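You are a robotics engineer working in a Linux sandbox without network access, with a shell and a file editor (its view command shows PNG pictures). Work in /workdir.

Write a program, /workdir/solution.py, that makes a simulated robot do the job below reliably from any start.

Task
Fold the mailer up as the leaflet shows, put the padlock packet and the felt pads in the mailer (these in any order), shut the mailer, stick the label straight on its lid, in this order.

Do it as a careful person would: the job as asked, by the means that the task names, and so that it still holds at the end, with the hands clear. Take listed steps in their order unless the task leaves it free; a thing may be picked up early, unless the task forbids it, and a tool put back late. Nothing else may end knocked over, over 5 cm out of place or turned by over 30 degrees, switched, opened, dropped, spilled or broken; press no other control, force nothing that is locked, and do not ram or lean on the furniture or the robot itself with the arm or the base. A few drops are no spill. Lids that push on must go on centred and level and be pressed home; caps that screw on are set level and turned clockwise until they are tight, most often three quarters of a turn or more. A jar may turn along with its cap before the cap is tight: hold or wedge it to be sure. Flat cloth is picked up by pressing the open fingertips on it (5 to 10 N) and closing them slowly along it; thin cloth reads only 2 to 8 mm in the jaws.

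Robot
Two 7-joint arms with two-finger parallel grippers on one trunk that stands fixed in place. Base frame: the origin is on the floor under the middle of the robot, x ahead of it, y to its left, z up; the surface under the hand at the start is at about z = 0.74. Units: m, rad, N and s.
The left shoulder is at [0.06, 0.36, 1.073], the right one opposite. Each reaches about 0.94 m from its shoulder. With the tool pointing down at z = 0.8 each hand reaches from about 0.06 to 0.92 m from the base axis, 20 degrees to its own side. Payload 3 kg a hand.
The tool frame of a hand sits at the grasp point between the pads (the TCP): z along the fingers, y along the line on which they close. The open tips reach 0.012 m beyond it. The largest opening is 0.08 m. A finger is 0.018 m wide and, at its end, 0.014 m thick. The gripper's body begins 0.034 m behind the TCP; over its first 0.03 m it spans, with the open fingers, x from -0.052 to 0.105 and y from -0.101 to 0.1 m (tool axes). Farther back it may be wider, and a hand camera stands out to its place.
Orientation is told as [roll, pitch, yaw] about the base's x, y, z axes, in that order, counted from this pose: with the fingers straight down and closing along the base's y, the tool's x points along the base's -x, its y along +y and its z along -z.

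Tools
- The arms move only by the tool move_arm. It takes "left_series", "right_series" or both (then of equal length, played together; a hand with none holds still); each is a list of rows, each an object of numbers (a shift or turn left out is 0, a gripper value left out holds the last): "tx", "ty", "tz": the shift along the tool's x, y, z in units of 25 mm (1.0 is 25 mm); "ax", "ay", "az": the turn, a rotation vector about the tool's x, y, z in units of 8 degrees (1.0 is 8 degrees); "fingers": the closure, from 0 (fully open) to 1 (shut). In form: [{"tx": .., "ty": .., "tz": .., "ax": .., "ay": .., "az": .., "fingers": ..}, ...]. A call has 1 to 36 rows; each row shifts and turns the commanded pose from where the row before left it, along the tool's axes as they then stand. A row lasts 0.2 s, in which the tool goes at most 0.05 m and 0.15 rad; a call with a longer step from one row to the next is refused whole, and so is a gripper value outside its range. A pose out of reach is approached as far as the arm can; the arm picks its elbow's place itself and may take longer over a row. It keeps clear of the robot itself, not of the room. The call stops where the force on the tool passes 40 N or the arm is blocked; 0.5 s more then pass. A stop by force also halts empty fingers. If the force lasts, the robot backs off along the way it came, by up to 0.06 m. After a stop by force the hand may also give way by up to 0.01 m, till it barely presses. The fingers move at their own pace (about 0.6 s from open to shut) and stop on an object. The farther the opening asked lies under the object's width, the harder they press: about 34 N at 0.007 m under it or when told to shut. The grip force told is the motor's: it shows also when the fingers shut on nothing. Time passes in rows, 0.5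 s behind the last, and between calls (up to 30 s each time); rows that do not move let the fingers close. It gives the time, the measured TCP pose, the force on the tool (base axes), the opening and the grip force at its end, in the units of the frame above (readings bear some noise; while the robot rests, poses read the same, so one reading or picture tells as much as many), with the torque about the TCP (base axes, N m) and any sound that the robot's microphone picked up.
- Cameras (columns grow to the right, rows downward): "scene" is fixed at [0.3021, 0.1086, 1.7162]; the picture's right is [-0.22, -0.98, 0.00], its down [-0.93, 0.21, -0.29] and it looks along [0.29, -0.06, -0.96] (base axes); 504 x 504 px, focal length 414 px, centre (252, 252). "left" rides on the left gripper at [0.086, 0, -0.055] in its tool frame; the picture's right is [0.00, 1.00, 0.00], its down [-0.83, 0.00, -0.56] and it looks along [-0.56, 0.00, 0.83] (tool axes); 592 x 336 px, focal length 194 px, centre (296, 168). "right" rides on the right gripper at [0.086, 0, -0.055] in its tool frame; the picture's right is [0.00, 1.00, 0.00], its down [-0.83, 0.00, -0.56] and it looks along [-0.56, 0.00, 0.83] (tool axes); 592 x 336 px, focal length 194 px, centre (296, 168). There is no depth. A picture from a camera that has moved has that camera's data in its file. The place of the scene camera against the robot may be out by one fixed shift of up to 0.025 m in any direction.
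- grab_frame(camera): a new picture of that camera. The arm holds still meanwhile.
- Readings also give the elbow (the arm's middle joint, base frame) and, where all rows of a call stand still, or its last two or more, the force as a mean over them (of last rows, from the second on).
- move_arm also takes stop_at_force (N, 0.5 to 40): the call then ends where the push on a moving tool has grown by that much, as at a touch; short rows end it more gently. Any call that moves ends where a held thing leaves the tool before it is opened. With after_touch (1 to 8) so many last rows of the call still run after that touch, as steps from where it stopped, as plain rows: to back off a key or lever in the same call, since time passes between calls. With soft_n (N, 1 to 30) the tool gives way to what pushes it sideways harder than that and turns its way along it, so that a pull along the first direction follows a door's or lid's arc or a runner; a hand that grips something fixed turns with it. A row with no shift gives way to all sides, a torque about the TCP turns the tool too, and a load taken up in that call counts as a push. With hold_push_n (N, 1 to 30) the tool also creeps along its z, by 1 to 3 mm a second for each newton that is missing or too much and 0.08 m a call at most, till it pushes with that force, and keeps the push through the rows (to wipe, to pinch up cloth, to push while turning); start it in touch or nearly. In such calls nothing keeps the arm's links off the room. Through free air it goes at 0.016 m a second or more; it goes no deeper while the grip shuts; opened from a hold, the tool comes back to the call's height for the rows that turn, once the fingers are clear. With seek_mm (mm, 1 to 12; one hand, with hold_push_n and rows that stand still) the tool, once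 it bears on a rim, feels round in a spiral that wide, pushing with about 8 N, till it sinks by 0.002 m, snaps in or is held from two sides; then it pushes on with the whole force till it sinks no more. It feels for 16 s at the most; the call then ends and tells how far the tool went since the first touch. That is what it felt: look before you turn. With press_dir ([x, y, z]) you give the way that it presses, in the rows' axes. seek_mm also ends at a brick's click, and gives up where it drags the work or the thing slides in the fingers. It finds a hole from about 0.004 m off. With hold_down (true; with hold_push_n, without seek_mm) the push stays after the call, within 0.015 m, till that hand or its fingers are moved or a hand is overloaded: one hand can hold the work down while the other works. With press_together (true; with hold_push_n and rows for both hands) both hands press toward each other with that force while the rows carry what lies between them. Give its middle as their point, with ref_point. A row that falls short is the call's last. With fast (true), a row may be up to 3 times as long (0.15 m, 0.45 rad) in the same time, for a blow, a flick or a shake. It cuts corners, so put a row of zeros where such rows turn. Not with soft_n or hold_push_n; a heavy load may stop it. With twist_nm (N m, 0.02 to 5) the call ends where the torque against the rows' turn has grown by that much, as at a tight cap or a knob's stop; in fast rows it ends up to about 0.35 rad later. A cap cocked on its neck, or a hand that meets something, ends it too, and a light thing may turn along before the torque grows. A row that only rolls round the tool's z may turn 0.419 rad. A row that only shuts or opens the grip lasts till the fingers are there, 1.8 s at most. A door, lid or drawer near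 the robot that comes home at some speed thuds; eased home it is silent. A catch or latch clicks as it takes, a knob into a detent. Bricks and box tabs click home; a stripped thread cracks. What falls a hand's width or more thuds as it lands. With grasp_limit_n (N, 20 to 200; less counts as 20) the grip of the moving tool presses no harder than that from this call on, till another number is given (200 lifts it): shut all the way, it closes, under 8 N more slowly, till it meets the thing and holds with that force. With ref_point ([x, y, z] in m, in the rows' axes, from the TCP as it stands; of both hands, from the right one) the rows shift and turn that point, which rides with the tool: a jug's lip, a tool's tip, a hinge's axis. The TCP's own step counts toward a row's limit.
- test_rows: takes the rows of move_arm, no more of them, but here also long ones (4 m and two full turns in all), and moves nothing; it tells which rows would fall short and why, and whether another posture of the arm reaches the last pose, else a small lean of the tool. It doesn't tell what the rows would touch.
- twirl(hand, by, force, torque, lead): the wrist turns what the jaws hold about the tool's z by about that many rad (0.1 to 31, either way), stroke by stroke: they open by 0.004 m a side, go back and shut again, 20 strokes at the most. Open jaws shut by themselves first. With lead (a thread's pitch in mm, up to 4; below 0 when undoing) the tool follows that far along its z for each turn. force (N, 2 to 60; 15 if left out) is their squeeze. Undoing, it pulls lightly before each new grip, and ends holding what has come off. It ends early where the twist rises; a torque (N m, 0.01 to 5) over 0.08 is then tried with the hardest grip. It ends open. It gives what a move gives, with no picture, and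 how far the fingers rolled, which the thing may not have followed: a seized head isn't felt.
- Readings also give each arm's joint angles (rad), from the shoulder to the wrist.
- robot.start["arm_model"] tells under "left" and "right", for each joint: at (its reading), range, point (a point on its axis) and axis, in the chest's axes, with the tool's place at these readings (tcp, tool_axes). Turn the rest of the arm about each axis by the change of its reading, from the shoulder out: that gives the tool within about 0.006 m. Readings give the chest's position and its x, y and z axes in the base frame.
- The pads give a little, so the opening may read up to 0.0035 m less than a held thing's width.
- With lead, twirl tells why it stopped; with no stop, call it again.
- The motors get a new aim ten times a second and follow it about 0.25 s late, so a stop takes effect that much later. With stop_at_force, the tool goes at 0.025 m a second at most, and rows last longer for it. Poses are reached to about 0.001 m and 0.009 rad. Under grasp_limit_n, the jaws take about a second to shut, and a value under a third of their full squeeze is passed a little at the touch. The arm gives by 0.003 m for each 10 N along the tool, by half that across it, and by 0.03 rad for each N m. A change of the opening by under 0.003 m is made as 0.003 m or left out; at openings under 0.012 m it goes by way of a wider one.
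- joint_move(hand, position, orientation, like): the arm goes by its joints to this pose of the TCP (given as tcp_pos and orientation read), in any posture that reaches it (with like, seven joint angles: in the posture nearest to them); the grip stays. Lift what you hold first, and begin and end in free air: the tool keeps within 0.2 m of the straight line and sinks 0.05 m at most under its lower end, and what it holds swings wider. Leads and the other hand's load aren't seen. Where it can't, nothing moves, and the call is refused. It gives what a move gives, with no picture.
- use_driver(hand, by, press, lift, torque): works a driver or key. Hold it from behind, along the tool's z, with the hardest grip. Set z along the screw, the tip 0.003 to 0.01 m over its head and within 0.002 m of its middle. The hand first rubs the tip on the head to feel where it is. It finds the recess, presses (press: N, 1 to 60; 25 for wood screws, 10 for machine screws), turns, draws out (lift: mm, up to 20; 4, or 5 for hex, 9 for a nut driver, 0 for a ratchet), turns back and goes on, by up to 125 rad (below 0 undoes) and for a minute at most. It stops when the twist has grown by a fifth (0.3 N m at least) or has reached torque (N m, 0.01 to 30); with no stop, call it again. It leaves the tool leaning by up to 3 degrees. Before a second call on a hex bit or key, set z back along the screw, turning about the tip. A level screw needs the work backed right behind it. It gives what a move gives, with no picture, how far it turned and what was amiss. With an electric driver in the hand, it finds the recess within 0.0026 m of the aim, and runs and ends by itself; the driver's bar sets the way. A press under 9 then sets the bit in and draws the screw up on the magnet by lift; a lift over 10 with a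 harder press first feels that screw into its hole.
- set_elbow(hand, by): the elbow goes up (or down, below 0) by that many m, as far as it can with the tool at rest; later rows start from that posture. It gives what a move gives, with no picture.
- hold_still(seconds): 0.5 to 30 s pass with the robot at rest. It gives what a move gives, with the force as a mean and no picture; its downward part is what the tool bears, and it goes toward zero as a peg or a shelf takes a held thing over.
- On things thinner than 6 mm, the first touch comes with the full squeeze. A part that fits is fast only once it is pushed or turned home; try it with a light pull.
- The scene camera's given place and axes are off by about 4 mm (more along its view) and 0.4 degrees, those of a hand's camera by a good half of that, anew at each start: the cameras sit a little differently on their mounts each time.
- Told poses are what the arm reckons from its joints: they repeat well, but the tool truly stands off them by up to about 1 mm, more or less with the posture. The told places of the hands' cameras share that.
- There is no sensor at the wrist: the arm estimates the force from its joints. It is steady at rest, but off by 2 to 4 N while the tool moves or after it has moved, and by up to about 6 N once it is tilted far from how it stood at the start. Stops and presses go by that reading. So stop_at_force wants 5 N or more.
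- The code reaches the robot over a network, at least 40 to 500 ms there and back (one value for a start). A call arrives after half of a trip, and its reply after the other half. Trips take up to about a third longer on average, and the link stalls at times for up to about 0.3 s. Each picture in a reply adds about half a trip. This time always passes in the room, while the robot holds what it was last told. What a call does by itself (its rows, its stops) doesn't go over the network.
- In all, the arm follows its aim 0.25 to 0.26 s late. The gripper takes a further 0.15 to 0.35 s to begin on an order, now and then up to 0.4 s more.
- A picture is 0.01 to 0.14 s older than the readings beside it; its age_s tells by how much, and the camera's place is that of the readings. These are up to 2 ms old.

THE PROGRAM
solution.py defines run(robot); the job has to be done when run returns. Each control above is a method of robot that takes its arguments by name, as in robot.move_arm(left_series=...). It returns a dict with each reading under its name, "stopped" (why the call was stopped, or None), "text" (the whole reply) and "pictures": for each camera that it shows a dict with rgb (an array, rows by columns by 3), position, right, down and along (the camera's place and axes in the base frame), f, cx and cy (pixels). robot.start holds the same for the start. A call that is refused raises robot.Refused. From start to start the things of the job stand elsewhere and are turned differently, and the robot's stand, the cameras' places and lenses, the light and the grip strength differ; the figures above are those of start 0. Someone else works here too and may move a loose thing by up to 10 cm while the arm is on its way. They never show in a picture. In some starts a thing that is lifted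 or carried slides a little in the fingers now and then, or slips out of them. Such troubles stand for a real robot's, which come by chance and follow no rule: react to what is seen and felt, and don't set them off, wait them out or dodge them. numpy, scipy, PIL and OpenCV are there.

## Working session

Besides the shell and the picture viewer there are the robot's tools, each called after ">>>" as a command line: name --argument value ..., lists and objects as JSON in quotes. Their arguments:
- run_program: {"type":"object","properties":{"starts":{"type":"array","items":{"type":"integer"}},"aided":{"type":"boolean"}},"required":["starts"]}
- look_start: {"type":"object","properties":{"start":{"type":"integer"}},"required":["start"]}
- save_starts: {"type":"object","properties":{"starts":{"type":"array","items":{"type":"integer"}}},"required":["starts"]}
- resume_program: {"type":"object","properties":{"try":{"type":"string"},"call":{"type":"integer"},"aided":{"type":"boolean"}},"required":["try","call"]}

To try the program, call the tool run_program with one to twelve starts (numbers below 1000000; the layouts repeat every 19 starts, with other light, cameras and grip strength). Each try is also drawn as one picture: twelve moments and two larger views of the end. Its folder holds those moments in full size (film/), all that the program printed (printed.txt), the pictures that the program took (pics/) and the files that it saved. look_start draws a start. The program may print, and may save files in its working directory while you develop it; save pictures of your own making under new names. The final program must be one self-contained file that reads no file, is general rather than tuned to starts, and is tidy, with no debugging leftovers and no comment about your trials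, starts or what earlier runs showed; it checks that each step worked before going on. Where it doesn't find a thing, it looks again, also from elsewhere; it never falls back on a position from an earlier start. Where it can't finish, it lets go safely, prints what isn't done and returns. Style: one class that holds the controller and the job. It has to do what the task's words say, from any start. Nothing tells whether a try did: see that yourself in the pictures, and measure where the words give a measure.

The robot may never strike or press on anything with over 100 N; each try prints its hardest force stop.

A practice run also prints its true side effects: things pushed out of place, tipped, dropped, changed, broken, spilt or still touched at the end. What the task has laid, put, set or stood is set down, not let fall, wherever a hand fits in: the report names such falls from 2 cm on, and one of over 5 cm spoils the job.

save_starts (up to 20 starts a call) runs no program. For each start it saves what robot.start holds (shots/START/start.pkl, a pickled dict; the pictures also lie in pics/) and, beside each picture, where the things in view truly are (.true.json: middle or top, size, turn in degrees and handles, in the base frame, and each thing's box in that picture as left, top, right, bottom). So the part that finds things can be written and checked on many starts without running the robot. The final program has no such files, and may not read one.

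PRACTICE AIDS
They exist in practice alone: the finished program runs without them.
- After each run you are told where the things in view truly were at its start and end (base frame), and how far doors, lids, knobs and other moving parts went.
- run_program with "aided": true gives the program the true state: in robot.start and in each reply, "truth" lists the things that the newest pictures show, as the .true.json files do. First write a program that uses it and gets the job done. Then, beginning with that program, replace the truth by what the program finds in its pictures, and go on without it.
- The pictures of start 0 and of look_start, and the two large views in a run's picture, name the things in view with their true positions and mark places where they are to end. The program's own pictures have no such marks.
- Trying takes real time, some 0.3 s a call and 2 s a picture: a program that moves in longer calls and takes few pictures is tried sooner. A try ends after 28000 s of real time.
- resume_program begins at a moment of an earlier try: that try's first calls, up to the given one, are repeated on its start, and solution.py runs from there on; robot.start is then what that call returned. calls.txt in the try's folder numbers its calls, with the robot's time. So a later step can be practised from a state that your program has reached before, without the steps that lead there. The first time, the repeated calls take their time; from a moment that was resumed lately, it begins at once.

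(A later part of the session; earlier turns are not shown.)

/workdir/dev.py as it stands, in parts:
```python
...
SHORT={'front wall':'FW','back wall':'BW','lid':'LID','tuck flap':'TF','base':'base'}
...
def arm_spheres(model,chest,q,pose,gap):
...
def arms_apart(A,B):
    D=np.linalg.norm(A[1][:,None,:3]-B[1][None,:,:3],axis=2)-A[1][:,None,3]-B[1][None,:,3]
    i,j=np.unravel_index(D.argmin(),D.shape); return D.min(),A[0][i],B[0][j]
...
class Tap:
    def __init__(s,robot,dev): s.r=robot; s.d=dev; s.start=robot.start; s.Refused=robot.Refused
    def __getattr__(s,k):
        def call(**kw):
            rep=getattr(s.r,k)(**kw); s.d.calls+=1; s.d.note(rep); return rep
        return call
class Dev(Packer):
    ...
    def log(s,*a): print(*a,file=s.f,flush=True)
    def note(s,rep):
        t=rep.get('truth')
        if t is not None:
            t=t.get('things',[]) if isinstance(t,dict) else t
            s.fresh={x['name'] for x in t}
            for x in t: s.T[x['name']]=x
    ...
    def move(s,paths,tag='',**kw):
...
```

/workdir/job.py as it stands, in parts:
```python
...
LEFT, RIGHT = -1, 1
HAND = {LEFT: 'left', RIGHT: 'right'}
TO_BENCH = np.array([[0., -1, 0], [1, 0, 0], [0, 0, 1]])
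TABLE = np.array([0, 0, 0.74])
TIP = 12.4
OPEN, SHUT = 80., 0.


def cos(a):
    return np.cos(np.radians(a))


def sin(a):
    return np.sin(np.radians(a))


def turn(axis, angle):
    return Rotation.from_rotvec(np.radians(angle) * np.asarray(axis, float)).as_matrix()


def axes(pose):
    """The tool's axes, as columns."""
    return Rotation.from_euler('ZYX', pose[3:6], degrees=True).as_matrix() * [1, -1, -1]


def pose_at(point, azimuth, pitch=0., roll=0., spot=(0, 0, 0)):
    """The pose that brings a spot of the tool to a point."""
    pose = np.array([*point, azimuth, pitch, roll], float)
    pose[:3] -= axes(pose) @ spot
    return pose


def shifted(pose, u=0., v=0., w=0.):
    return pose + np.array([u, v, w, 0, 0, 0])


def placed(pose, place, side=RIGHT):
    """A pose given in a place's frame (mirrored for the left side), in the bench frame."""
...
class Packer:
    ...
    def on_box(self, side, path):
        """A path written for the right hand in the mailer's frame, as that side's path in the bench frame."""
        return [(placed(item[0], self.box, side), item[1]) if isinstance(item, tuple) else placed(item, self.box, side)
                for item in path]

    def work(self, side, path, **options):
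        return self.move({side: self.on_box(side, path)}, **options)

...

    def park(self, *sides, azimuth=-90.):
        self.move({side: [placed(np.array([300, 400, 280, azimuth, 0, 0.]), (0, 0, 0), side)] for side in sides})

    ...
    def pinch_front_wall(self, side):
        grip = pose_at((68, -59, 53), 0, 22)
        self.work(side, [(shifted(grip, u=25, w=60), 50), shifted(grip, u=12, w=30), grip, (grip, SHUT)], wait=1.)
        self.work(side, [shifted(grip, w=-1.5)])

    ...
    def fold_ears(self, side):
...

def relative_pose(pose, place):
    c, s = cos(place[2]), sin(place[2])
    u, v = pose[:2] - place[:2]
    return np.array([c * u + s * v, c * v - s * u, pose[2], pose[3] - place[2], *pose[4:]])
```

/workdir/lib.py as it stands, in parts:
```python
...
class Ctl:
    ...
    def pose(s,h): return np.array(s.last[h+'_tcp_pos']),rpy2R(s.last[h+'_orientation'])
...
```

View /workdir/v/a.png

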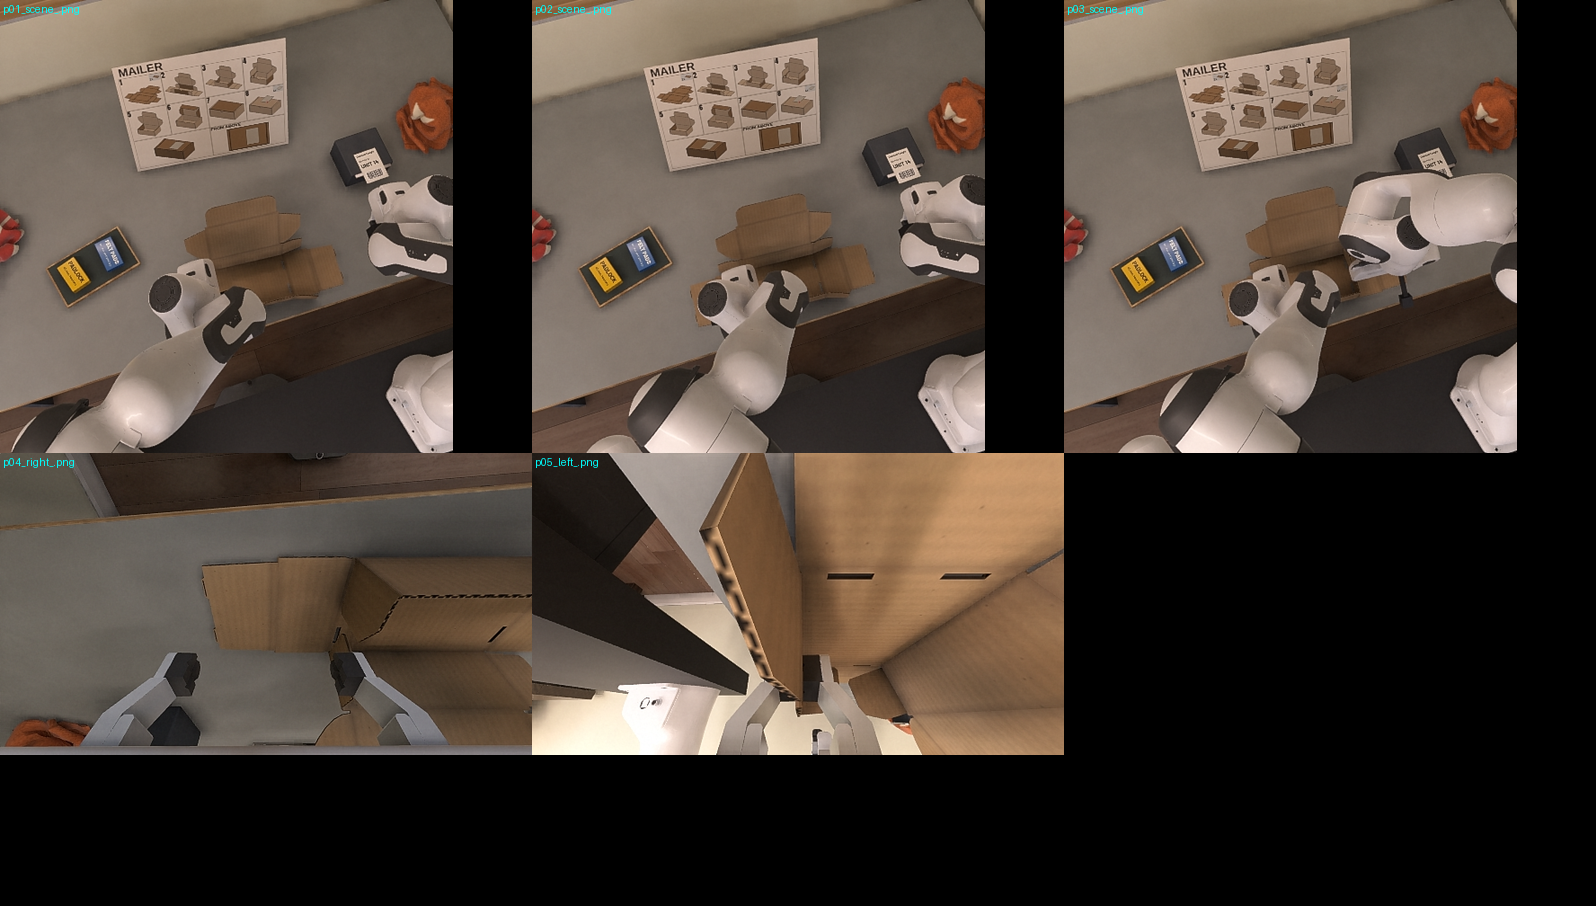

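```bash
cd /workdir; python3 - <<'E'
import pickle,numpy as np
np.set_printoptions(precision=3,suppress=True,linewidth=160)
for n in (14,0,8):
    st=pickle.load(open(f'shots/{n}/start.pkl','rb'))
    print(n,st['chest position'],st['left_joint angles'],st['right_joint angles'])
    if n==14:
      for h in ('left','right'):
        m=st['arm_model'][h]
        for k,v in m.items(): print(h,k,np.array(v).round(3).tolist())
print([k for k in st])
E
ls runs/022_start14 runs/022_start14/film; head -c 600 runs/022_start14/printed.txt
```

```text
14 [-0.0001, -0.0, 1.073] [0.166, -0.117, 0.124, 2.246, 0.017, 1.011, 0.279] [0.164, 0.105, 0.099, 1.925, -0.012, 1.112, 0.267]
left at [0.165, -0.116, 0.125, 2.247, 0.017, 1.01, 0.28]
left range [[-2.862, 2.862], [-1.728, 1.728], [-2.862, 2.862], [0.105, 3.037], [-2.862, 2.862], [-0.576, 3.124], [-3.648, 2.077]]
left point [[0.06, 0.36, 0.0], [0.06, 0.36, 0.0], [0.024, 0.366, 0.314], [0.102, 0.342, 0.323], [0.457, 0.239, 0.189], [0.457, 0.239, 0.189], [0.541, 0.215, 0.082]]
left axis [[0.0, 0.0, -1.0], [0.165, 0.986, 0.0], [0.115, -0.019, -0.993], [0.285, 0.958, 0.014], [-0.814, 0.234, 0.532], [0.276, 0.961, 0.0], [-0.0, 0.0, 1.0]]
runs/022_start14:
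calls.txt
film
film.png
log.txt
p01_scene_.pkl
p01_scene_.png
p02_scene_.pkl
p02_scene_.png
p03_scene_.pkl
p03_scene_.png
p04_right_.pkl
p04_right_.png
p05_left_.pkl
p05_left_.png
pics
printed.txt
solution.py
state_43.pkl
state_55.pkl

runs/022_start14/film:
00_76s.png
01_82s.png
02_88s.png
03_96s.png
04_99s.png
05_106s.png
06_111s.png
07_118s.png
08_128s.png
09_139s.png
10_141s.png
11_142s.pngTraceback (most recent call last):
  File "<stdin>", line 9, in <module>
numpy._core._exceptions._UFuncOutputCastingError: Cannot cast ufunc 'multiply' output from dtype('float64') to dtype('bool') with casting rule 'same_kind'
```

```bash
cd /workdir; python3 - <<'E'
s=open('dev.py').read()
s=s.replace("""            rep=getattr(s.r,k)(**kw); s.d.calls+=1; s.d.note(rep); return rep""","""            rep=getattr(s.r,k)(**kw); s.d.calls+=1; s.d.note(rep)
            pickle.dump((k,kw,{a:b for a,b in rep.items() if a not in ('pictures','truth')}),s.qf); s.qf.flush(); return rep""")
s=s.replace("s.r=robot; s.d=dev;","s.qf=open('calls.pkl','wb'); pickle.dump(('start',{},{a:b for a,b in robot.start.items() if a not in ('pictures','truth')}),s.qf); s.r=robot; s.d=dev;")
open('dev.py','w').write(s)
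E
cat > solution.py <<'E'
import sys; sys.path.insert(0,'/workdir')
from dev import *
def run(robot):
    c=Dev(robot); c.box=np.array([0,330,0.]); c.quiet=True
    P=lambda *a: np.array(a,float)
    c.park(LEFT,RIGHT)
    for a,b in ((P(68,-59,153,0,0,0),P(250,-20,150,0,0,0)),(P(68,-59,153,0,10,0),P(250,-20,150,0,30,0)),(P(68,-59,153,0,10,0),P(140,40,150,0,30,0)),(P(68,-59,153,0,10,0),P(110,20,150,-60,10,0)),(P(68,-59,153,0,10,0),P(170,-80,150,-90,0,0)),(P(68,-59,153,0,22,0),P(170,-80,150,-90,0,0)),(P(300,70,280,-90,0,0),P(300,70,280,-90,0,0))):
        c.move({LEFT:c.on_box(LEFT,[a]),RIGHT:c.on_box(RIGHT,[b])})
        c.log(np.round(c.reply['left_joint angles'],2),np.round(c.reply['right_joint angles'],2))
    for by in (-0.1,):
        r=c.robot.set_elbow(hand='right',by=by); c.reply=r; c.log(r['text'][:200],np.round(c.reply['right_joint angles'],2))
    for b in (P(250,-20,150,0,0,0),P(250,-20,150,0,30,0),P(140,40,150,0,30,0),P(300,70,280,-90,0,0)):
        c.move({RIGHT:c.on_box(RIGHT,[b])})
        c.log(np.round(c.reply['right_joint angles'],2))
E
```

```text
(no output)
```

>>> run_program --starts '[14,8]'

```text
start 14: the program ran to its end; ended at 29 s after 13 calls; force stops 0; side effects: none; picture: runs/023_start14/film.png
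truly, at the start (base frame, m): mailer middle [0.485, -0.03, 0.741], turned -91.0 degrees; padlock packet middle [0.571, 0.37, 0.765], turned -161.0 degrees; mailer inside top [0.489, -0.03, 0.743], turned -91.0 degrees; felt pads middle [0.598, 0.274, 0.763], turned -170.0 degrees; address label middle [0.606, -0.434, 0.815], turned -88.0 degrees; mailer left inner wall middle [0.49, 0.169, 0.741], turned to 0.0 degrees (shut 90.0, open 0.0); mailer left wall top middle [0.489, 0.135, 0.741], turned to 0.0 degrees (shut 90.0, open 0.0); order board middle [0.585, 0.322, 0.747], turned -165.0 degrees; mailer left outer wall middle [0.488, 0.1, 0.741], turned to -0.0 degrees (shut 90.0, open 0.0); mailer left back ear middle [0.577, 0.089, 0.741], turned to 0.0 degrees (shut 90.0, open 0.0); mailer right lid wing middle [0.662, -0.145, 0.741], turned to 0.0 degrees (shut 90.0, open 0.0); mailer right back ear middle [0.571, -0.153, 0.741], turned to 0.0 degrees (shut 90.0, open 0.0); mailer right wall top middle [0.481, -0.195, 0.741], turned to 0.0 degrees (shut 90.0, open 0.0); mailer right inner wall middle [0.48, -0.229, 0.741], turned to 0.0 degrees (shut 90.0, open 0.0); mailer left front ear middle [0.399, 0.093, 0.741], turned to -0.0 degrees (shut 90.0, open 0.0); mailer left lid wing middle [0.668, 0.076, 0.741], turned to 0.0 degrees (shut 90.0, open 0.0)
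truly, at the end (base frame, m): mailer middle [0.485, -0.03, 0.741], turned -91.0 degrees; padlock packet middle [0.571, 0.37, 0.765], turned -161.0 degrees; mailer inside top [0.489, -0.03, 0.743], turned -91.0 degrees; felt pads middle [0.598, 0.274, 0.763], turned -170.0 degrees; address label middle [0.606, -0.434, 0.815], turned -88.0 degrees; mailer right inner wall middle [0.48, -0.229, 0.741], turned to 0.0 degrees (shut 90.0, open 0.0); mailer right wall top middle [0.481, -0.195, 0.741], turned to 0.0 degrees (shut 90.0, open 0.0); mailer right front ear middle [0.393, -0.149, 0.741], turned to -0.0 degrees (shut 90.0, open 0.0); mailer left inner wall middle [0.49, 0.169, 0.741], turned to 0.0 degrees (shut 90.0, open 0.0); mailer right outer wall middle [0.482, -0.16, 0.741], turned to -0.0 degrees (shut 90.0, open 0.0); order board middle [0.585, 0.322, 0.747], turned -165.0 degrees; mailer left wall top middle [0.489, 0.135, 0.741], turned to 0.0 degrees (shut 90.0, open 0.0); mailer left front ear middle [0.399, 0.093, 0.741], turned to -0.0 degrees (shut 90.0, open 0.0); mailer left outer wall middle [0.488, 0.1, 0.741], turned to -0.0 degrees (shut 90.0, open 0.0); mailer right back ear middle [0.571, -0.153, 0.741], turned to 0.0 degrees (shut 90.0, open 0.0); label feeder middle [0.646, -0.432, 0.777], turned -88.0 degrees
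truly, parts that move: mailer left inner wall turns from 90 (shut) to 0 (open) degrees: 0 at the start, 0 to 0 on the way, 0 at the end; mailer left wall top turns from 90 (shut) to 0 (open) degrees: 0 at the start, 0 to 0 on the way, 0 at the end; mailer left outer wall turns from 90 (shut) to 0 (open) degrees: -0 at the start, -0 to -0 on the way, -0 at the end; mailer left back ear turns from 90 (shut) to 0 (open) degrees: 0 at the start, 0 to 0 on the way, 0 at the end; mailer right lid wing turns from 90 (shut) to 0 (open) degrees: 0 at the start, 0 to 0 on the way, 0 at the end; mailer right back ear turns from 90 (shut) to 0 (open) degrees: 0 at the start, 0 to 0 on the way, 0 at the end; mailer right wall top turns from 90 (shut) to 0 (open) degrees: 0 at the start, 0 to 0 on the way, 0 at the end; mailer right inner wall turns from 90 (shut) to 0 (open) degrees: 0 at the start, 0 to 0 on the way, 0 at the end

start 8: the program ran to its end; ended at 27 s after 13 calls; force stops 0; side effects: none; picture: runs/023_start8/film.png
truly, at the start (base frame, m): mailer middle [0.366, -0.046, 0.741], turned -103.0 degrees; padlock packet middle [0.405, 0.326, 0.765], turned -123.0 degrees; mailer inside top [0.37, -0.047, 0.743], turned -103.0 degrees; felt pads middle [0.485, 0.266, 0.763], turned -132.0 degrees; address label middle [0.494, -0.343, 0.815], turned -94.0 degrees; mailer right lid wing middle [0.516, -0.195, 0.741], turned to 0.0 degrees (shut 90.0, open 0.0); label feeder middle [0.534, -0.346, 0.777], turned -94.0 degrees; mailer right back ear middle [0.425, -0.185, 0.741], turned to 0.0 degrees (shut 90.0, open 0.0); mailer lid middle [0.541, -0.088, 0.741], turned to -0.0 degrees (shut 90.0, open 0.0); order board middle [0.445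, 0.296, 0.747], turned -127.0 degrees; mailer back wall middle [0.454, -0.067, 0.741], turned to -0.0 degrees (shut 90.0, open 0.0); mailer right outer wall middle [0.336, -0.173, 0.741], turned to -0.0 degrees (shut 90.0, open 0.0); mailer tuck flap middle [0.624, -0.107, 0.741], turned to -0.0 degrees (shut 90.0, open 0.0); mailer right wall top middle [0.328, -0.206, 0.741], turned to 0.0 degrees (shut 90.0, open 0.0); mailer right inner wall middle [0.32, -0.24, 0.741], turned to 0.0 degrees (shut 90.0, open 0.0); mailer left inner wall middle [0.412, 0.148, 0.741], turned to 0.0 degrees (shut 90.0, open 0.0)
truly, at the end (base frame, m): mailer middle [0.366, -0.046, 0.741], turned -103.0 degrees; mailer inside top [0.37, -0.047, 0.743], turned -103.0 degrees; felt pads middle [0.485, 0.266, 0.763], turned -132.0 degrees; address label middle [0.494, -0.343, 0.815], turned -94.0 degrees; order board middle [0.445, 0.296, 0.747], turned -127.0 degrees; label feeder middle [0.534, -0.346, 0.777], turned -94.0 degrees; mailer right inner wall middle [0.32, -0.24, 0.741], turned to 0.0 degrees (shut 90.0, open 0.0); mailer right wall top middle [0.328, -0.206, 0.741], turned to 0.0 degrees (shut 90.0, open 0.0); mailer right back ear middle [0.425, -0.185, 0.741], turned to 0.0 degrees (shut 90.0, open 0.0); mailer right outer wall middle [0.336, -0.173, 0.741], turned to -0.0 degrees (shut 90.0, open 0.0); mailer left inner wall middle [0.412, 0.148, 0.741], turned to 0.0 degrees (shut 90.0, open 0.0); mailer right lid wing middle [0.516, -0.195, 0.741], turned to 0.0 degrees (shut 90.0, open 0.0); mailer left wall top middle [0.404, 0.114, 0.741], turned to 0.0 degrees (shut 90.0, open 0.0); mailer right front ear middle [0.251, -0.143, 0.741], turned to -0.0 degrees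 (shut 90.0, open 0.0); mailer left outer wall middle [0.396, 0.08, 0.741], turned to -0.0 degrees (shut 90.0, open 0.0); mailer left front ear middle [0.307, 0.092, 0.741], turned to -0.0 degrees (shut 90.0, open 0.0)
truly, parts that move: mailer right lid wing turns from 90 (shut) to 0 (open) degrees: 0 at the start, 0 to 0 on the way, 0 at the end; mailer right back ear turns from 90 (shut) to 0 (open) degrees: 0 at the start, 0 to 0 on the way, 0 at the end; mailer lid turns from 90 (shut) to 0 (open) degrees: -0 at the start, -0 to -0 on the way, -0 at the end; mailer back wall turns from 90 (shut) to 0 (open) degrees: -0 at the start, -0 to -0 on the way, -0 at the end; mailer right outer wall turns from 90 (shut) to 0 (open) degrees: -0 at the start, -0 to -0 on the way, -0 at the end; mailer tuck flap turns from 90 (shut) to 0 (open) degrees: -0 at the start, -0 to -0 on the way, -0 at the end; mailer right wall top turns from 90 (shut) to 0 (open) degrees: 0 at the start, 0 to 0 on the way, 0 at the end; mailer right inner wall turns from 90 (shut) to 0 (open) degrees: 0 at the start, 0 to 0 on the way, 0 at the end
```

```bash
cd /workdir; for r in $(ls -dt runs/*/ | head -2); do echo $r; cat $r/log.txt; ls -l --time-style=full-iso $r | grep -E 'log.txt|solution|film.png'; done
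```

```text
runs/023_start14/
[ 0.77 -0.2   0.2   2.85  0.08  0.49 -0.68] [-0.54 -1.13  1.33  3.    1.27  1.16 -1.97]
  8.6 8 L[-68 -59 153] R[250 -18 151] LIM l q4=2.91 LIM r q4=3.03 | right hand out of reach, approached as far as the arm can: row 3 (row 3: joint 4 at its end (1 is at the shoulder); short by 0.002 m and 0.14 rad)
        
[ 0.86 -0.22  0.11  2.91  0.28  0.35 -0.87] [-0.74 -1.42  1.38  3.03  1.57  1.6  -2.21]
[ 0.9  -0.23  0.07  2.92  0.38  0.32 -0.95] [-0.89 -1.28  1.47  2.81  1.82  1.62 -2.16]
[ 0.9  -0.23  0.07  2.92  0.38  0.32 -0.95] [-0.57 -1.4   1.53  2.75  1.59  1.29 -0.73]
[ 0.9  -0.23  0.07  2.92  0.38  0.32 -0.95] [-0.21 -1.43  1.42  3.01  1.41  1.45 -0.08]
[ 1.25 -0.23 -0.22  2.94  0.98  0.18 -1.5 ] [-0.22 -1.43  1.42  3.    1.4   1.45 -0.09]
[-0.24 -0.62  0.42  2.75  0.28  0.99 -0.05] [-1.01 -1.2   1.06  2.68  0.96  1.45 -0.61]
time: 19.5
left_tcp_pos: [0.4013, 0.3008, 1.0206]
left_orientation: [0.001, 0.004, 0.002]
left_ft_force: [1.1, 1.7, 0.4]
left_wrist_torque: [-0.25, 0.16, 0.26]
left_finger_gap: 0.08
left_grip_force: 0 [-1.2  -1.53  1.1   2.65  1.13  1.75 -0.76]
[-0.59 -1.32  1.4   2.99  1.36  1.35 -2.02]
 23.9 13 R[248 -19 150] LIM r q4=3.03 | right hand out of reach, approached as far as the arm can: row 3 (row 3: joint 4 at its end (1 is at the shoulder); short by 0.002 m and 0.14 rad)
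[-0.74 -1.42  1.37  3.03  1.57  1.6  -2.22]
[-0.88 -1.27  1.47  2.81  1.82  1.61 -2.16]
[-1.12 -1.4   1.09  2.66  1.07  1.62 -0.7 ]
-rw-r--r-- 1 agent agent 905552 1970-01-01 00:00:00.000000000 +0000 film.png
-rw-r--r-- 1 agent agent   1448 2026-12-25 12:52:22.477445846 +0000 log.txt
-rw-r--r-- 1 agent agent   1044 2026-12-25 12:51:42.369589077 +0000 solution.py
runs/023_start8/
[ 0.76 -0.21  0.21  2.85  0.09  0.49 -0.69] [-0.53 -1.1   1.31  3.01  1.25  1.13 -1.96]
  8.2 8 L[-68 -60 153] R[251 -18 150] LIM l q4=2.91 LIM r q4=3.03 | right hand out of reach, approached as far as the arm can: row 3 (row 3: joint 4 at its end (1 is at the shoulder); short by 0.002 m and 0.14 rad)
        
[ 0.84 -0.23  0.13  2.91  0.29  0.36 -0.87] [-0.73 -1.34  1.35  3.03  1.53  1.52 -2.22]
[ 0.89 -0.23  0.09  2.92  0.39  0.32 -0.96] [-0.88 -1.18  1.46  2.8   1.78  1.53 -2.18]
[ 0.89 -0.23  0.09  2.92  0.39  0.32 -0.96] [-0.57 -1.32  1.53  2.75  1.56  1.22 -0.72]
[ 0.89 -0.23  0.09  2.92  0.39  0.32 -0.96] [-0.21 -1.36  1.4   3.01  1.38  1.39 -0.08]
[ 1.24 -0.22 -0.2   2.94  1.03  0.18 -1.53] [-0.21 -1.36  1.4   3.    1.38  1.39 -0.08]
[-0.23 -0.62  0.41  2.76  0.28  0.98 -0.04] [-0.98 -1.15  1.04  2.68  0.92  1.41 -0.58]
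time: 18.4
left_tcp_pos: [0.4005, 0.3, 1.0197]
left_orientation: [0.004, 0.0, 0.003]
left_ft_force: [-0.5, 1.7, -1.9]
left_wrist_torque: [-0.21, -0.12, -0.1]
left_finger_gap: 0.08
left_grip_force: 0.0 [-1.17 -1.48  1.1   2.65  1.11  1.7  -0.73]
[-0.59 -1.32  1.4   2.99  1.36  1.35 -2.01]
 22.7 13 R[249 -18 149] LIM r q4=3.03 | right hand out of reach, approached as far as the arm can: row 3 (row 3: joint 4 at its end (1 is at the shoulder); short by 0.002 m and 0.14 rad)
[-0.74 -1.42  1.38  3.03  1.57  1.6  -2.21]
[-0.88 -1.27  1.47  2.81  1.82  1.61 -2.16]
[-1.12 -1.39  1.09  2.66  1.06  1.63 -0.69]
-rw-r--r-- 1 agent agent 897725 1970-01-01 00:00:00.000000000 +0000 film.png
-rw-r--r-- 1 agent agent   1448 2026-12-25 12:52:21.019865573 +0000 log.txt
-rw-r--r-- 1 agent agent   1044 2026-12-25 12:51:42.025490327 +0000 solution.py
```

```bash
cd /workdir; cat > kin.py <<'E'
"""offline arm model"""
import pickle,numpy as np
from scipy.spatial.transform import Rotation as Rot
from job import TO_BENCH,TABLE,axes
ST=pickle.load(open('/workdir/shots/14/start.pkl','rb')); MODEL=ST['arm_model']; CHEST=np.array(ST['chest position'])
def rod(a,t):
    K=np.array([[0,-a[2],a[1]],[a[2],0,-a[0]],[-a[1],a[0],0]]); return np.eye(3)+np.sin(t)*K+(1-np.cos(t))*K@K
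def fk(h,q):
    m=MODEL[h]; R=np.eye(3); t=np.zeros(3); P=[];A=[]
    for p,a,at,qq in zip(m['point'],m['axis'],m['at'],q):
        p=R@p+t; a=R@a; a=a/np.linalg.norm(a); P.append(p+CHEST);A.append(a)
        Q=rod(a,qq-at); R=Q@R; t=Q@(t-p)+p
    x=R@m['tcp']+t+CHEST; T=R@np.array(m['tool_axes']).T
    P=np.array(P);A=np.array(A)
    return x,T,np.r_[np.cross(A,x-P).T,A.T],P,A
def target(pose): return TO_BENCH.T@pose[:3]/1000+TABLE,TO_BENCH.T@axes(pose)
def err(h,q,x,T):
    x0,T0,J,_,_=fk(h,q); return np.r_[x-x0,Rot.from_matrix(T@T0.T).as_rotvec()],J
def ik(h,q,x,T,W=None,pull=None,it=30):
    q=np.array(q,float); r=np.array(MODEL[h]['range'])
    for i in range(it):
        e,J=err(h,q,x,T)
        if np.abs(e).max()<2e-5 and i>0: break
        w=np.ones(7) if W is None else W.copy()
        for k in range(3):
            Jw=J*w; d=w*(Jw.T@np.linalg.solve(Jw@Jw.T+1e-5*np.eye(6),e))
            if pull is not None and i==0:
                n=np.linalg.svd(J)[2][-1]; d=d+n*(n@pull(q))
            hit=((q+d<r[:,0])|(q+d>r[:,1]))&(w>0)
            if not hit.any(): break
            w[hit]=0
        d*=min(1,0.3/np.abs(d).max()); q=np.clip(q+d,r[:,0],r[:,1])
    return q,err(h,q,x,T)[0]
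def calls(run):
    f=open('/workdir/runs/%s/calls.pkl'%run,'rb'); out=[]
    while True:
        try: out.append(pickle.load(f))
        except EOFError: return out
E
python3 - <<'E'
from kin import *
np.set_printoptions(precision=2,suppress=True,linewidth=160)
print(MODEL['left'].keys())
C=calls('023_start14')
print(fk('left',C[0][2]['left_joint angles'])[:2],C[0][2]['left_tcp_pos'])
for (k0,_,r0),(k,kw,r) in zip(C,C[1:]):
    if k!='move_arm': continue
    for h in ('left','right'):
        if h+'_series' not in kw: continue
        q=np.array(r0[h+'_joint angles']); x,T,*_=fk(h,q); q0=q.copy()
        for row in kw[h+'_series']:
            x=x+T@np.array([row[a] for a in ('tx','ty','tz')])*.025; T=T@Rot.from_rotvec(np.radians(8)*np.array([row[a] for a in ('ax','ay','az')])).as_matrix()
            q,e=ik(h,q,x,T)
        if abs(q-q0).max()>.01: print(h[0],len(kw[h+'_series']),q,np.array(r[h+'_joint angles']),'elbow',fk(h,q)[3][3],np.array(r[h+'_elbow']))
E
```

```text
dict_keys(['at', 'range', 'point', 'axis', 'slides', 'tcp', 'tool_axes'])
(array([0.54, 0.21, 1.06]), array([[-1.,  0.,  0.],
       [ 0.,  1., -0.],
       [-0., -0., -1.]])) [0.5411, 0.2148, 1.0548]
l 8 [ 0.13 -0.58  0.04  2.77  0.03  0.95  0.15] [ 0.13 -0.58  0.04  2.77  0.03  0.95  0.15] elbow [-0.04  0.37  1.38] [-0.04  0.37  1.38]
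r 8 [ 0.13 -0.58  0.04  2.77  0.03  0.95  0.15] [ 0.13 -0.58  0.04  2.77  0.03  0.95  0.15] elbow [-0.04 -0.37  1.38] [-0.04 -0.37  1.38]
l 12 [ 0.77 -0.2   0.19  2.85  0.08  0.49 -0.68] [ 0.77 -0.2   0.2   2.85  0.08  0.49 -0.68] elbow [0.06 0.34 1.4 ] [0.06 0.34 1.4 ]
r 12 [ 1.22 -0.81 -1.14  3.03 -1.05  0.86 -0.47] [-0.54 -1.13  1.33  3.    1.27  1.16 -1.97] elbow [ 0.06 -0.58  1.32] [-0.14 -0.15  1.23]
l 4 [ 0.9  -0.23  0.07  2.93  0.37  0.32 -0.94] [ 0.86 -0.22  0.11  2.91  0.28  0.35 -0.87] elbow [0.06 0.35 1.4 ] [0.06 0.35 1.4 ]
r 4 [-0.83 -0.97  1.2   3.03  1.53  1.39 -2.43] [-0.73 -1.42  1.38  3.03  1.57  1.6  -2.21] elbow [-0.05 -0.13  1.28] [-0.12 -0.09  1.14]
l 4 [ 0.9  -0.23  0.07  2.92  0.37  0.32 -0.95] [ 0.9  -0.23  0.07  2.92  0.38  0.33 -0.95] elbow [0.06 0.35 1.4 ] [0.06 0.35 1.4 ]
r 4 [-0.88 -1.27  1.47  2.81  1.82  1.61 -2.16] [-0.89 -1.28  1.47  2.81  1.82  1.62 -2.16] elbow [-0.07 -0.08  1.17] [-0.07 -0.08  1.17]
r 8 [-0.58 -1.4   1.53  2.75  1.59  1.3  -0.73] [-0.57 -1.4   1.53  2.75  1.59  1.29 -0.73] elbow [-0.16 -0.12  1.13] [-0.16 -0.12  1.13]
r 4 [-0.21 -1.41  1.42  3.01  1.4   1.43 -0.08] [-0.21 -1.43  1.42  3.01  1.41  1.45 -0.08] elbow [-0.23 -0.22  1.13] [-0.23 -0.21  1.13]
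l 2 [ 1.27 -0.23 -0.24  2.94  1.    0.17 -1.52] [ 1.25 -0.23 -0.22  2.94  0.98  0.18 -1.5 ] elbow [0.08 0.36 1.4 ] [0.08 0.36 1.4 ]
l 12 [-0.28 -0.62  0.46  2.75  0.31  1.   -0.08] [-0.24 -0.62  0.41  2.75  0.28  0.99 -0.05] elbow [-0.05  0.29  1.37] [-0.05  0.3   1.37]
r 12 [-1.02 -1.21  1.06  2.68  0.96  1.46 -0.62] [-1.01 -1.2   1.06  2.68  0.96  1.45 -0.61] elbow [-0.03 -0.08  1.22] [-0.03 -0.08  1.23]
r 12 [-0.62 -1.48  1.44  2.99  1.43  1.5  -2.04] [-0.59 -1.32  1.4   2.99  1.36  1.35 -2.02] elbow [-0.15 -0.11  1.11] [-0.14 -0.12  1.17]
r 4 [-0.85 -0.96  1.21  3.02  1.53  1.39 -2.44] [-0.74 -1.42  1.37  3.03  1.57  1.6  -2.21] elbow [-0.04 -0.13  1.28] [-0.12 -0.09  1.14]
r 4 [-0.88 -1.27  1.47  2.81  1.82  1.61 -2.16] [-0.89 -1.27  1.47  2.81  1.82  1.61 -2.16] elbow [-0.07 -0.08  1.17] [-0.07 -0.08  1.17]
r 12 [-1.15 -1.44  1.09  2.65  1.09  1.67 -0.72] [-1.12 -1.4   1.09  2.66  1.07  1.62 -0.7 ] elbow [ 0.   -0.05  1.15] [-0.01 -0.05  1.17]
```

```bash
cd /workdir; cat >> kin.py <<'E'
def manifold(h,pose,q0):
    x,T=target(pose); r=np.array(MODEL[h]['range']); out=[]
    big=dict(MODEL[h]); keep=MODEL[h]['range']; MODEL[h]['range']=[[-9,9]]*7
    q,e=ik(h,q0,x,T,it=200); last=None
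    for i in range(400):
        n=np.linalg.svd(fk(h,q)[2])[2][-1]
        if last is not None and n@last<0: n=-n
        last=n; q,e=ik(h,q+0.06*n,x,T); w=(q-r.mean(1)+np.pi)%(2*np.pi)-np.pi+r.mean(1)
        out.append(w)
    MODEL[h]['range']=keep
    return np.array(out)
E
python3 - <<'E'
from kin import *
from job import *
np.set_printoptions(precision=2,suppress=True,linewidth=160)
r=np.array(MODEL['right']['range'])
for name,p in (('pinch10',(68,-59,53,0,10,0)),('hook',(230,-20,30,0,30,0)),('fork',(140,58,40,0,30,0)),('ear',(170,-88,42,-90,0,0)),('up',(110,-20,130,0,45,0))):
  for box in ((0,310,0),(80,310,0),(0,410,0)):
    M=manifold('right',placed(np.array(p,float),box),[0.8,-0.7,-1.,2.7,-0.9,1.0,-0.5])
    m=np.minimum(M-r[:,0],r[:,1]-M); m[:,3]*=3; mm=m.min(1); el=np.array([TO_BENCH@(fk('right',q)[3][3]-TABLE)*1000 for q in M])
    mm[el[:,0]<360]=-1; mm[el[:,2]<330]=-1
    i=mm.argmax(); print(name,box,'margin %.2f'%mm[i],M[i],el[i].round(0))
E
```

```text
pinch10 (0, 310, 0) margin 0.54 [ 2.33 -1.17 -1.89  2.77 -1.79  0.92  0.39] [526. 323. 433.]
pinch10 (80, 310, 0) margin -0.13 [ 2.72 -0.86 -1.8   2.87  1.39 -0.71 -2.22] [390. 322. 526.]
pinch10 (0, 410, 0) margin 0.56 [ 2.31 -1.17 -1.9   2.58 -1.64  0.89  0.13] [531. 320. 431.]
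hook (0, 310, 0) margin 0.12 [ 2.01 -0.99 -1.88  2.99  1.06 -0.46 -2.65] [578. 248. 487.]
hook (80, 310, 0) margin 0.24 [ 1.3  -0.94 -2.27  2.96 -1.57  0.42 -0.95] [653.  43. 476.]
hook (0, 410, 0) margin 0.67 [ 1.81 -1.04 -2.19  2.69 -1.5   0.35 -0.6 ] [633. 195. 451.]
fork (0, 310, 0) margin 0.36 [ 2.48 -0.66 -2.2   2.85  0.01 -0.22 -1.44] [450. 283. 553.]
fork (80, 310, 0) margin 0.69 [ 1.78 -1.03 -2.17  2.75 -1.57  0.36 -0.52] [635. 187. 455.]
fork (0, 410, 0) margin 0.67 [ 2.19 -1.06 -2.16  2.44 -1.31  0.32 -0.5 ] [563. 288. 449.]
ear (0, 310, 0) margin 0.19 [-1.04  0.91  1.27  2.97 -1.74  0.87  1.89] [550. 261. 507.]
ear (80, 310, 0) margin 0.06 [-0.24  0.15  0.37  3.02 -1.88  0.06  2.01] [360. 187. 634.]
ear (0, 410, 0) margin 0.64 [-0.36  0.3   0.71  2.82 -1.12  0.21  1.44] [363. 222. 617.]
up (0, 310, 0) margin 0.13 [ 2.32 -0.51 -2.25  2.99 -1.14 -0.44 -0.46] [461. 243. 584.]
up (80, 310, 0) margin -0.10 [ 1.18 -1.4  -2.08  3.07 -1.57  0.7  -0.73] [681.   4. 345.]
up (0, 410, 0) margin 0.75 [ 2.11 -0.53 -1.62  2.72  1.32  0.19 -2.46] [457. 215. 604.]
```

```bash
cd /workdir; cat > fake.py <<'E'
"""kinematics-only stand-in for the robot"""
from kin import *
import dev
from job import *
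class Refused(Exception): pass
class Fake:
    Refused=Refused
    def __init__(s,q=None):
        s.q={h:np.array(q[h] if q else ST[h+'_joint angles'],float) for h in ('left','right')}; s.g={'left':.08,'right':.08}; s.t=0; s.cmd={}
        for h in s.q: s.cmd[h]=fk(h,s.q[h])[:2]
        s.start={**s.rep(),'arm_model':MODEL}; s.reset()
    def reset(s): s.worst={'left':(9,0),'right':(9,0),'arms':(999,),'short':0,'jump':0}
    def rep(s,text=''):
        r={'time':s.t,'stopped':None,'text':text,'chest position':CHEST}
        for h,q in s.q.items():
            x,T,*_=fk(h,q); r[h+'_tcp_pos']=x; r[h+'_orientation']=Rot.from_matrix(T*[-1,1,-1]).as_euler('xyz'); r[h+'_ft_force']=np.zeros(3); r[h+'_finger_gap']=s.g[h]; r[h+'_joint angles']=q.copy()
        return r
    def pose(s,h):
        x,T,*_=fk(h,s.q[h]); return np.r_[TO_BENCH@(x-TABLE)*1000,Rot.from_matrix(TO_BENCH@T*[1,-1,-1]).as_euler('ZYX',degrees=True)]
    def check(s):
        for h,q in s.q.items():
            r=np.array(MODEL[h]['range']); m=np.minimum(q-r[:,0],r[:,1]-q); s.worst[h]=min(s.worst[h],(m.min(),m.argmin()+1))
        s.worst['arms']=min(s.worst['arms'],dev.arms_apart(*[dev.arm_spheres(MODEL[h],CHEST,s.q[h],s.pose(h),s.g[h]*1000) for h in s.q]))
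    def move_arm(s,**kw):
        n=max(len(kw.get(h+'_series',[])) for h in s.q)
        for i in range(n):
            for h in s.q:
                if h+'_series' not in kw: continue
                row=kw[h+'_series'][i]; x,T=s.cmd[h]
                x=x+T@np.array([row[a] for a in ('tx','ty','tz')])*.025; T=T@Rot.from_rotvec(np.radians(8)*np.array([row[a] for a in ('ax','ay','az')])).as_matrix()
                s.cmd[h]=x,T; q,e=ik(h,s.q[h],x,T,it=12); s.worst['jump']=max(s.worst['jump'],abs(q-s.q[h]).max()); s.q[h]=q
                s.worst['short']=max(s.worst['short'],np.linalg.norm(e[:3])*1000+np.linalg.norm(e[3:])*100)
                if 'fingers' in row: s.g[h]=.08*(1-row['fingers'])
            s.t+=.2
            if i%2==0 or i==n-1: s.check()
        s.t+=.8
        return s.rep()
    def joint_move(s,hand,position,orientation,like):
        x=np.array(position); T=Rot.from_euler('xyz',orientation).as_matrix()*[-1,1,-1]; like=np.array(like); q=like.copy()
        for i in range(15): q,e=ik(hand,q,x,T,pull=lambda q:.7*(like-q))
        s.q[hand]=q; s.cmd[hand]=x,T; s.t+=3; return s.rep()
    def hold_still(s,seconds): s.t+=seconds; return s.rep()
    def summary(s):
        w=s.worst; o='L %.2f q%d R %.2f q%d'%(*w['left'],*w['right'])+' arms %.0f %s/%s'%w['arms']+(' SHORT %.0f'%w['short'] if w['short']>1 else '')+(' jump %.1f'%w['jump'] if w['jump']>.5 else ''); s.reset(); return o
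E
python3 - <<'E'
s=open('job.py').read()
s=s.replace("""

def relative_pose(""","""
    def tilt(self, side, grip, angle):
        \"\"\"The holding hand's pose with the mailer tilted about the crease on the holder's side.\"\"\"
        tool = turn((0, 1, 0), angle)
        return np.r_[(98, 0, 0) + tool @ (grip[:3] - (98, 0, 0)), grip[3], grip[4] + angle, grip[5]]

    def raise_side_wall(self, side):
        holder = -side
        grip = pose_at((68, -59, 53), 0, PINCH)

        def arc(angle, radius=118):
            return pose_at((98 + radius * cos(angle) + 1.5 * sin(angle), -22, 1.5 + radius * sin(angle) - 1.5 * cos(angle)),
                           0, np.interp(angle, [20, 60, 90], [25, 30, 25]), spot=(-9, 0, TIP))

        def over(angle):
            return pose_at((93 - 45 * sin(angle) + 1.5 * cos(angle), -22, 66 + 45 * cos(angle) + 1.5 * sin(angle)),
                           0, np.interp(angle, [0, 60], [25, 10]), spot=(-9, 0, TIP))
        self.move({holder: self.on_box(holder, [self.tilt(holder, grip, a) for a in (3, 6, 9)]),
                   side: self.on_box(side, [pose_at((230, -22, 130), -45, 10), (pose_at((270, -22, 110), 0, 25), SHUT)])})
        self.work(side, [shifted(arc(18), u=40), arc(18), arc(27)])
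        self.move({holder: self.on_box(holder, [self.tilt(holder, grip, a) for a in (6, 3, 0)] + [shifted(grip, w=-1.5)]),
                   side: self.on_box(side, [arc(a) for a in (32, 37, 42, 47)])})
        self.work(side, [arc(a) for a in range(55, 91, 7)])
        self.work(side, [over(a) for a in range(10, 51, 10)])
        self.work(side, [over(a) for a in range(60, 101, 10)], wait=3.)
        self.work(side, [over(a) for a in range(80, 19, -20)] + [shifted(over(20), u=50, w=20)])


def relative_pose(""")
s=s.replace("OPEN, SHUT = 80., 0.","OPEN, SHUT = 80., 0.\nPINCH = 6.")
s=s.replace("grip = pose_at((68, -59, 53), 0, 22)","grip = pose_at((68, -59, 53), 0, PINCH)")
s=s.replace("""    def park(self""","""    def swing(self, side, pose, posture):
        \"\"\"Go to a pose in free air with the arm near a posture (given for the right arm).\"\"\"
        posture = np.array(posture) if side == RIGHT else np.array(posture) * [-1, 1, -1, 1, -1, 1, -1]
        tool = TO_BENCH.T @ axes(pose) * [-1, 1, -1]
        self.reply = self.robot.joint_move(hand=HAND[side], position=list(TO_BENCH.T @ pose[:3] / 1000 + TABLE),
                                           orientation=list(Rotation.from_matrix(tool).as_euler('xyz')),
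                                           like=list(posture))
        self.aim[side] = pose

    def park(self""")
open('job.py','w').write(s)
E
cat > t1.py <<'E'
from fake import *
import sys,time
np.set_printoptions(precision=2,suppress=True,linewidth=160)
for box in ((0,410,0),(60,380,0),(-60,380,0)):
  for like in ([0.13,-0.58,0.04,2.77,0.03,0.95,0.15],[0.7,-0.7,-0.7,2.7,-0.5,1.,0.1],[1.2,-1,-1.2,2.7,-1,1.2,0.2],[1.6,-1.3,-1.6,2.7,-1.4,1.4,0.2]):
    f=Fake(); c=Packer(f); c.box=np.array(box,float)
    c.park(LEFT,RIGHT); c.swing(RIGHT,np.array([280,430,200,-90,0,0.]),like); q=f.q['right'].copy()
    c.pinch_front_wall(LEFT); a=f.summary(); c.fold_ears(RIGHT); b=f.summary(); c.raise_side_wall(RIGHT)
    print(box,q,a,'|',b,'|',f.summary(),f.q['right'])
E
time python3 t1.py
```

```text
(0, 410, 0) [ 0.14 -0.29  0.07  2.77  0.03  0.66  0.19] L 0.16 q4 R 0.27 q4 arms 228 l7/body | L 0.35 q4 R 0.10 q4 arms 3 block/body jump 0.9 | L 0.32 q4 R 0.12 q4 arms 42 block/block jump 0.6 [ 1.87 -0.64 -1.66  2.78 -0.94  0.37 -0.51]
(0, 410, 0) [ 0.82 -0.35 -0.65  2.76 -0.33  0.69  0.45] L 0.16 q4 R 0.27 q4 arms 228 l7/body | L 0.35 q4 R 0.01 q6 arms 47 l6/l6 SHORT 100 jump 0.6 | L 0.32 q4 R 0.00 q6 arms 30 l6/l6 SHORT 51 [ 2.44 -0.69 -1.77  2.36  2.36 -0.55 -3.5 ]
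(0, 410, 0) [ 1.38 -0.75 -1.24  2.7  -0.9   0.97  0.86] L 0.16 q4 R 0.27 q4 arms 228 l7/body | L 0.35 q4 R 0.21 q4 arms 3 block/body | L 0.32 q4 R 0.18 q4 arms 42 block/block [ 1.82 -1.26 -1.67  2.72 -1.44  0.91 -0.24]
(0, 410, 0) [ 1.55 -1.22 -1.35  2.65 -1.21  1.36  1.06] L 0.16 q4 R 0.27 q4 arms 228 l7/body | L 0.35 q4 R 0.05 q2 arms 3 block/body | L 0.32 q4 R 0.00 q2 arms 42 block/block [ 1.78 -1.68 -1.67  2.71 -1.63  1.29 -0.23]
(60, 380, 0) [ 0.14 -0.29  0.07  2.77  0.03  0.66  0.19] L 0.17 q4 R 0.27 q4 arms 180 l7/body | L 0.41 q4 R 0.01 q4 arms 3 block/body jump 0.7 | L 0.33 q4 R 0.01 q1 arms 42 block/block [ 1.4  -0.46 -1.26  2.99 -0.38  0.26 -1.05]
(60, 380, 0) [ 0.82 -0.35 -0.65  2.76 -0.33  0.69  0.45] L 0.17 q4 R 0.27 q4 arms 180 l7/body | L 0.41 q4 R 0.00 q6 arms 28 l7/l6 SHORT 53 jump 0.6 | L 0.33 q4 R 0.00 q6 arms 8 l7/l6 SHORT 64 [ 2.14 -0.72 -1.6   2.54  2.29 -0.55 -3.51]
(60, 380, 0) [ 1.38 -0.75 -1.24  2.7  -0.9   0.97  0.86] L 0.17 q4 R 0.27 q4 arms 180 l7/body | L 0.41 q4 R 0.04 q4 arms 3 block/body | L 0.33 q4 R 0.06 q4 arms 42 block/block [ 1.51 -1.36 -1.66  2.87 -1.47  1.02 -0.39]
(60, 380, 0) [ 1.55 -1.22 -1.35  2.65 -1.21  1.36  1.06] L 0.17 q4 R 0.27 q4 arms 180 l7/body | L 0.41 q4 R 0.01 q2 arms 3 block/body | L 0.33 q4 R 0.00 q2 arms 42 block/block [ 1.48 -1.69 -1.7   2.87 -1.6   1.33 -0.38]
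(-60, 380, 0) [ 0.14 -0.29  0.07  2.77  0.03  0.66  0.19] L 0.05 q4 R 0.27 q4 arms 240 plate/body | L 0.22 q4 R 0.15 q4 arms -11 l6/l6 jump 0.7 | L 0.22 q4 R 0.02 q1 arms 18 plate/body [ 2.11 -0.57 -1.71  2.76 -0.97  0.29 -0.3 ]
(-60, 380, 0) [ 0.82 -0.35 -0.65  2.76 -0.33  0.69  0.45] L 0.05 q4 R 0.27 q4 arms 240 plate/body | L 0.22 q4 R 0.04 q1 arms 53 l6/l6 SHORT 153 jump 0.6 | L 0.22 q4 R 0.00 q6 arms 30 l6/l6 SHORT 98 [ 2.61 -0.72 -1.73  2.38  2.18 -0.56 -3.15]
(-60, 380, 0) [ 1.38 -0.75 -1.24  2.7  -0.9   0.97  0.86] L 0.05 q4 R 0.27 q4 arms 240 plate/body | L 0.22 q4 R 0.24 q1 arms 3 block/body | L 0.22 q4 R 0.15 q4 arms 18 plate/body [ 2.02 -1.28 -1.68  2.7  -1.53  0.91 -0.03]
(-60, 380, 0) [ 1.55 -1.22 -1.35  2.65 -1.21  1.36  1.06] L 0.05 q4 R 0.27 q4 arms 240 plate/body | L 0.22 q4 R 0.00 q2 arms 3 block/body | L 0.22 q4 R 0.00 q2 arms 18 plate/body [ 1.97 -1.68 -1.67  2.7  -1.69  1.28 -0.04]
real	0m26.266s
user	0m22.589s
sys	0m3.801s
```

```bash
cd /workdir; sed -i 's/^PINCH = 6./PINCH = 18./' job.py; cat > t1.py <<'E'
from fake import *
import sys,time
np.set_printoptions(precision=2,suppress=True,linewidth=160)
for side in (RIGHT,LEFT):
 for box in ((0,410,0),(60,380,0),(-60,380,0)):
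  for like in ([1.38,-0.75,-1.24,2.7,-0.9,0.97,0.86],[1.45,-0.9,-1.3,2.7,-1,1.1,0.9]):
    f=Fake(); c=Packer(f); c.box=np.array(box,float)
    c.park(LEFT,RIGHT)
    for s in HAND: c.swing(s,placed(np.array([280,430,200,-90,0,0.]),(0,0,0),s),like)
    c.pinch_front_wall(-side); a=f.summary(); c.fold_ears(side); b=f.summary(); c.raise_side_wall(side)
    print(box,a,'|',b,'|',f.summary(),f.q[HAND[-side]])
E
time python3 t1.py
```

```text
(0, 410, 0) L 0.25 q4 R 0.27 q4 arms 170 l6/body | L 0.44 q4 R 0.21 q4 arms -21 plate/body | L 0.39 q4 R 0.18 q4 arms 29 plate/block [-1.13 -0.62  2.06  2.6   1.72  0.68 -2.11]
(0, 410, 0) L 0.26 q4 R 0.27 q4 arms 174 l6/body | L 0.43 q4 R 0.21 q4 arms 2 plate/body | L 0.38 q4 R 0.18 q4 arms 43 plate/block [-0.98 -0.82  1.93  2.61  1.79  0.88 -2.07]
(60, 380, 0) L 0.26 q4 R 0.27 q4 arms 152 l6/body | L 0.50 q4 R 0.04 q4 arms -23 plate/body | L 0.45 q4 R 0.06 q4 arms 29 plate/block [-0.96 -0.72  2.05  2.53  1.76  0.71 -1.94]
(60, 380, 0) L 0.27 q4 R 0.27 q4 arms 153 plate/body | L 0.49 q4 R 0.04 q4 arms -2 plate/body | L 0.43 q4 R 0.06 q4 arms 40 plate/block [-0.84 -0.9   1.94  2.54  1.82  0.89 -1.89]
(-60, 380, 0) L 0.14 q4 R 0.27 q4 arms 227 l6/body | L 0.28 q4 R 0.24 q1 arms -25 plate/body | L 0.23 q4 R 0.15 q4 arms 28 plate/block [-1.08 -0.5   1.99  2.76  1.78  0.63 -2.28]
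(-60, 380, 0) L 0.14 q4 R 0.27 q4 arms 231 l6/body | L 0.26 q4 R 0.26 q4 arms 4 block/body | L 0.21 q4 R 0.15 q4 arms 33 l6/l7 [-0.91 -0.75  1.87  2.78  1.84  0.87 -2.21]
(0, 410, 0) L 0.27 q4 R 0.24 q4 arms 240 l6/l7 | L 0.15 q4 R 0.45 q4 arms -6 plate/block | L 0.13 q4 R 0.43 q4 arms 39 plate/block [ 2.4  -0.91 -2.06  2.59 -1.63  0.46  0.16]
(0, 410, 0) L 0.27 q4 R 0.25 q4 arms 239 l6/l7 | L 0.17 q4 R 0.44 q4 arms 2 plate/block | L 0.14 q4 R 0.42 q4 arms 42 plate/block [ 2.29 -1.1  -1.98  2.59 -1.7   0.65  0.14]
(60, 380, 0) L 0.27 q4 R 0.13 q4 arms 240 plate/body | L 0.21 q4 R 0.29 q4 arms -3 plate/block | L 0.12 q4 R 0.28 q4 arms 50 plate/block [ 2.15 -0.91 -2.03  2.75 -1.75  0.48  0.12]
(60, 380, 0) L 0.27 q4 R 0.14 q4 arms 240 plate/body | L 0.23 q4 R 0.28 q4 arms 4 plate/block | L 0.14 q4 R 0.25 q4 arms 50 block/block [ 2.04 -1.09 -1.98  2.76 -1.79  0.67  0.07]
(-60, 380, 0) L 0.27 q4 R 0.20 q1 arms 189 l6/l7 | L 0.00 q4 R 0.20 q1 arms -22 plate/block jump 0.6 | L 0.01 q4 R 0.19 q1 arms 23 plate/block [ 2.67 -0.85 -2.11  2.52 -1.64  0.4   0.37]
(-60, 380, 0) L 0.27 q4 R 0.26 q4 arms 189 l6/l7 | L 0.01 q4 R 0.33 q1 arms -8 plate/block | L 0.02 q4 R 0.33 q1 arms 23 plate/block jump 0.7 [ 2.54 -1.06 -2.    2.53 -1.72  0.61  0.34]
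real	0m25.346s
user	0m21.809s
sys	0m3.725s
```

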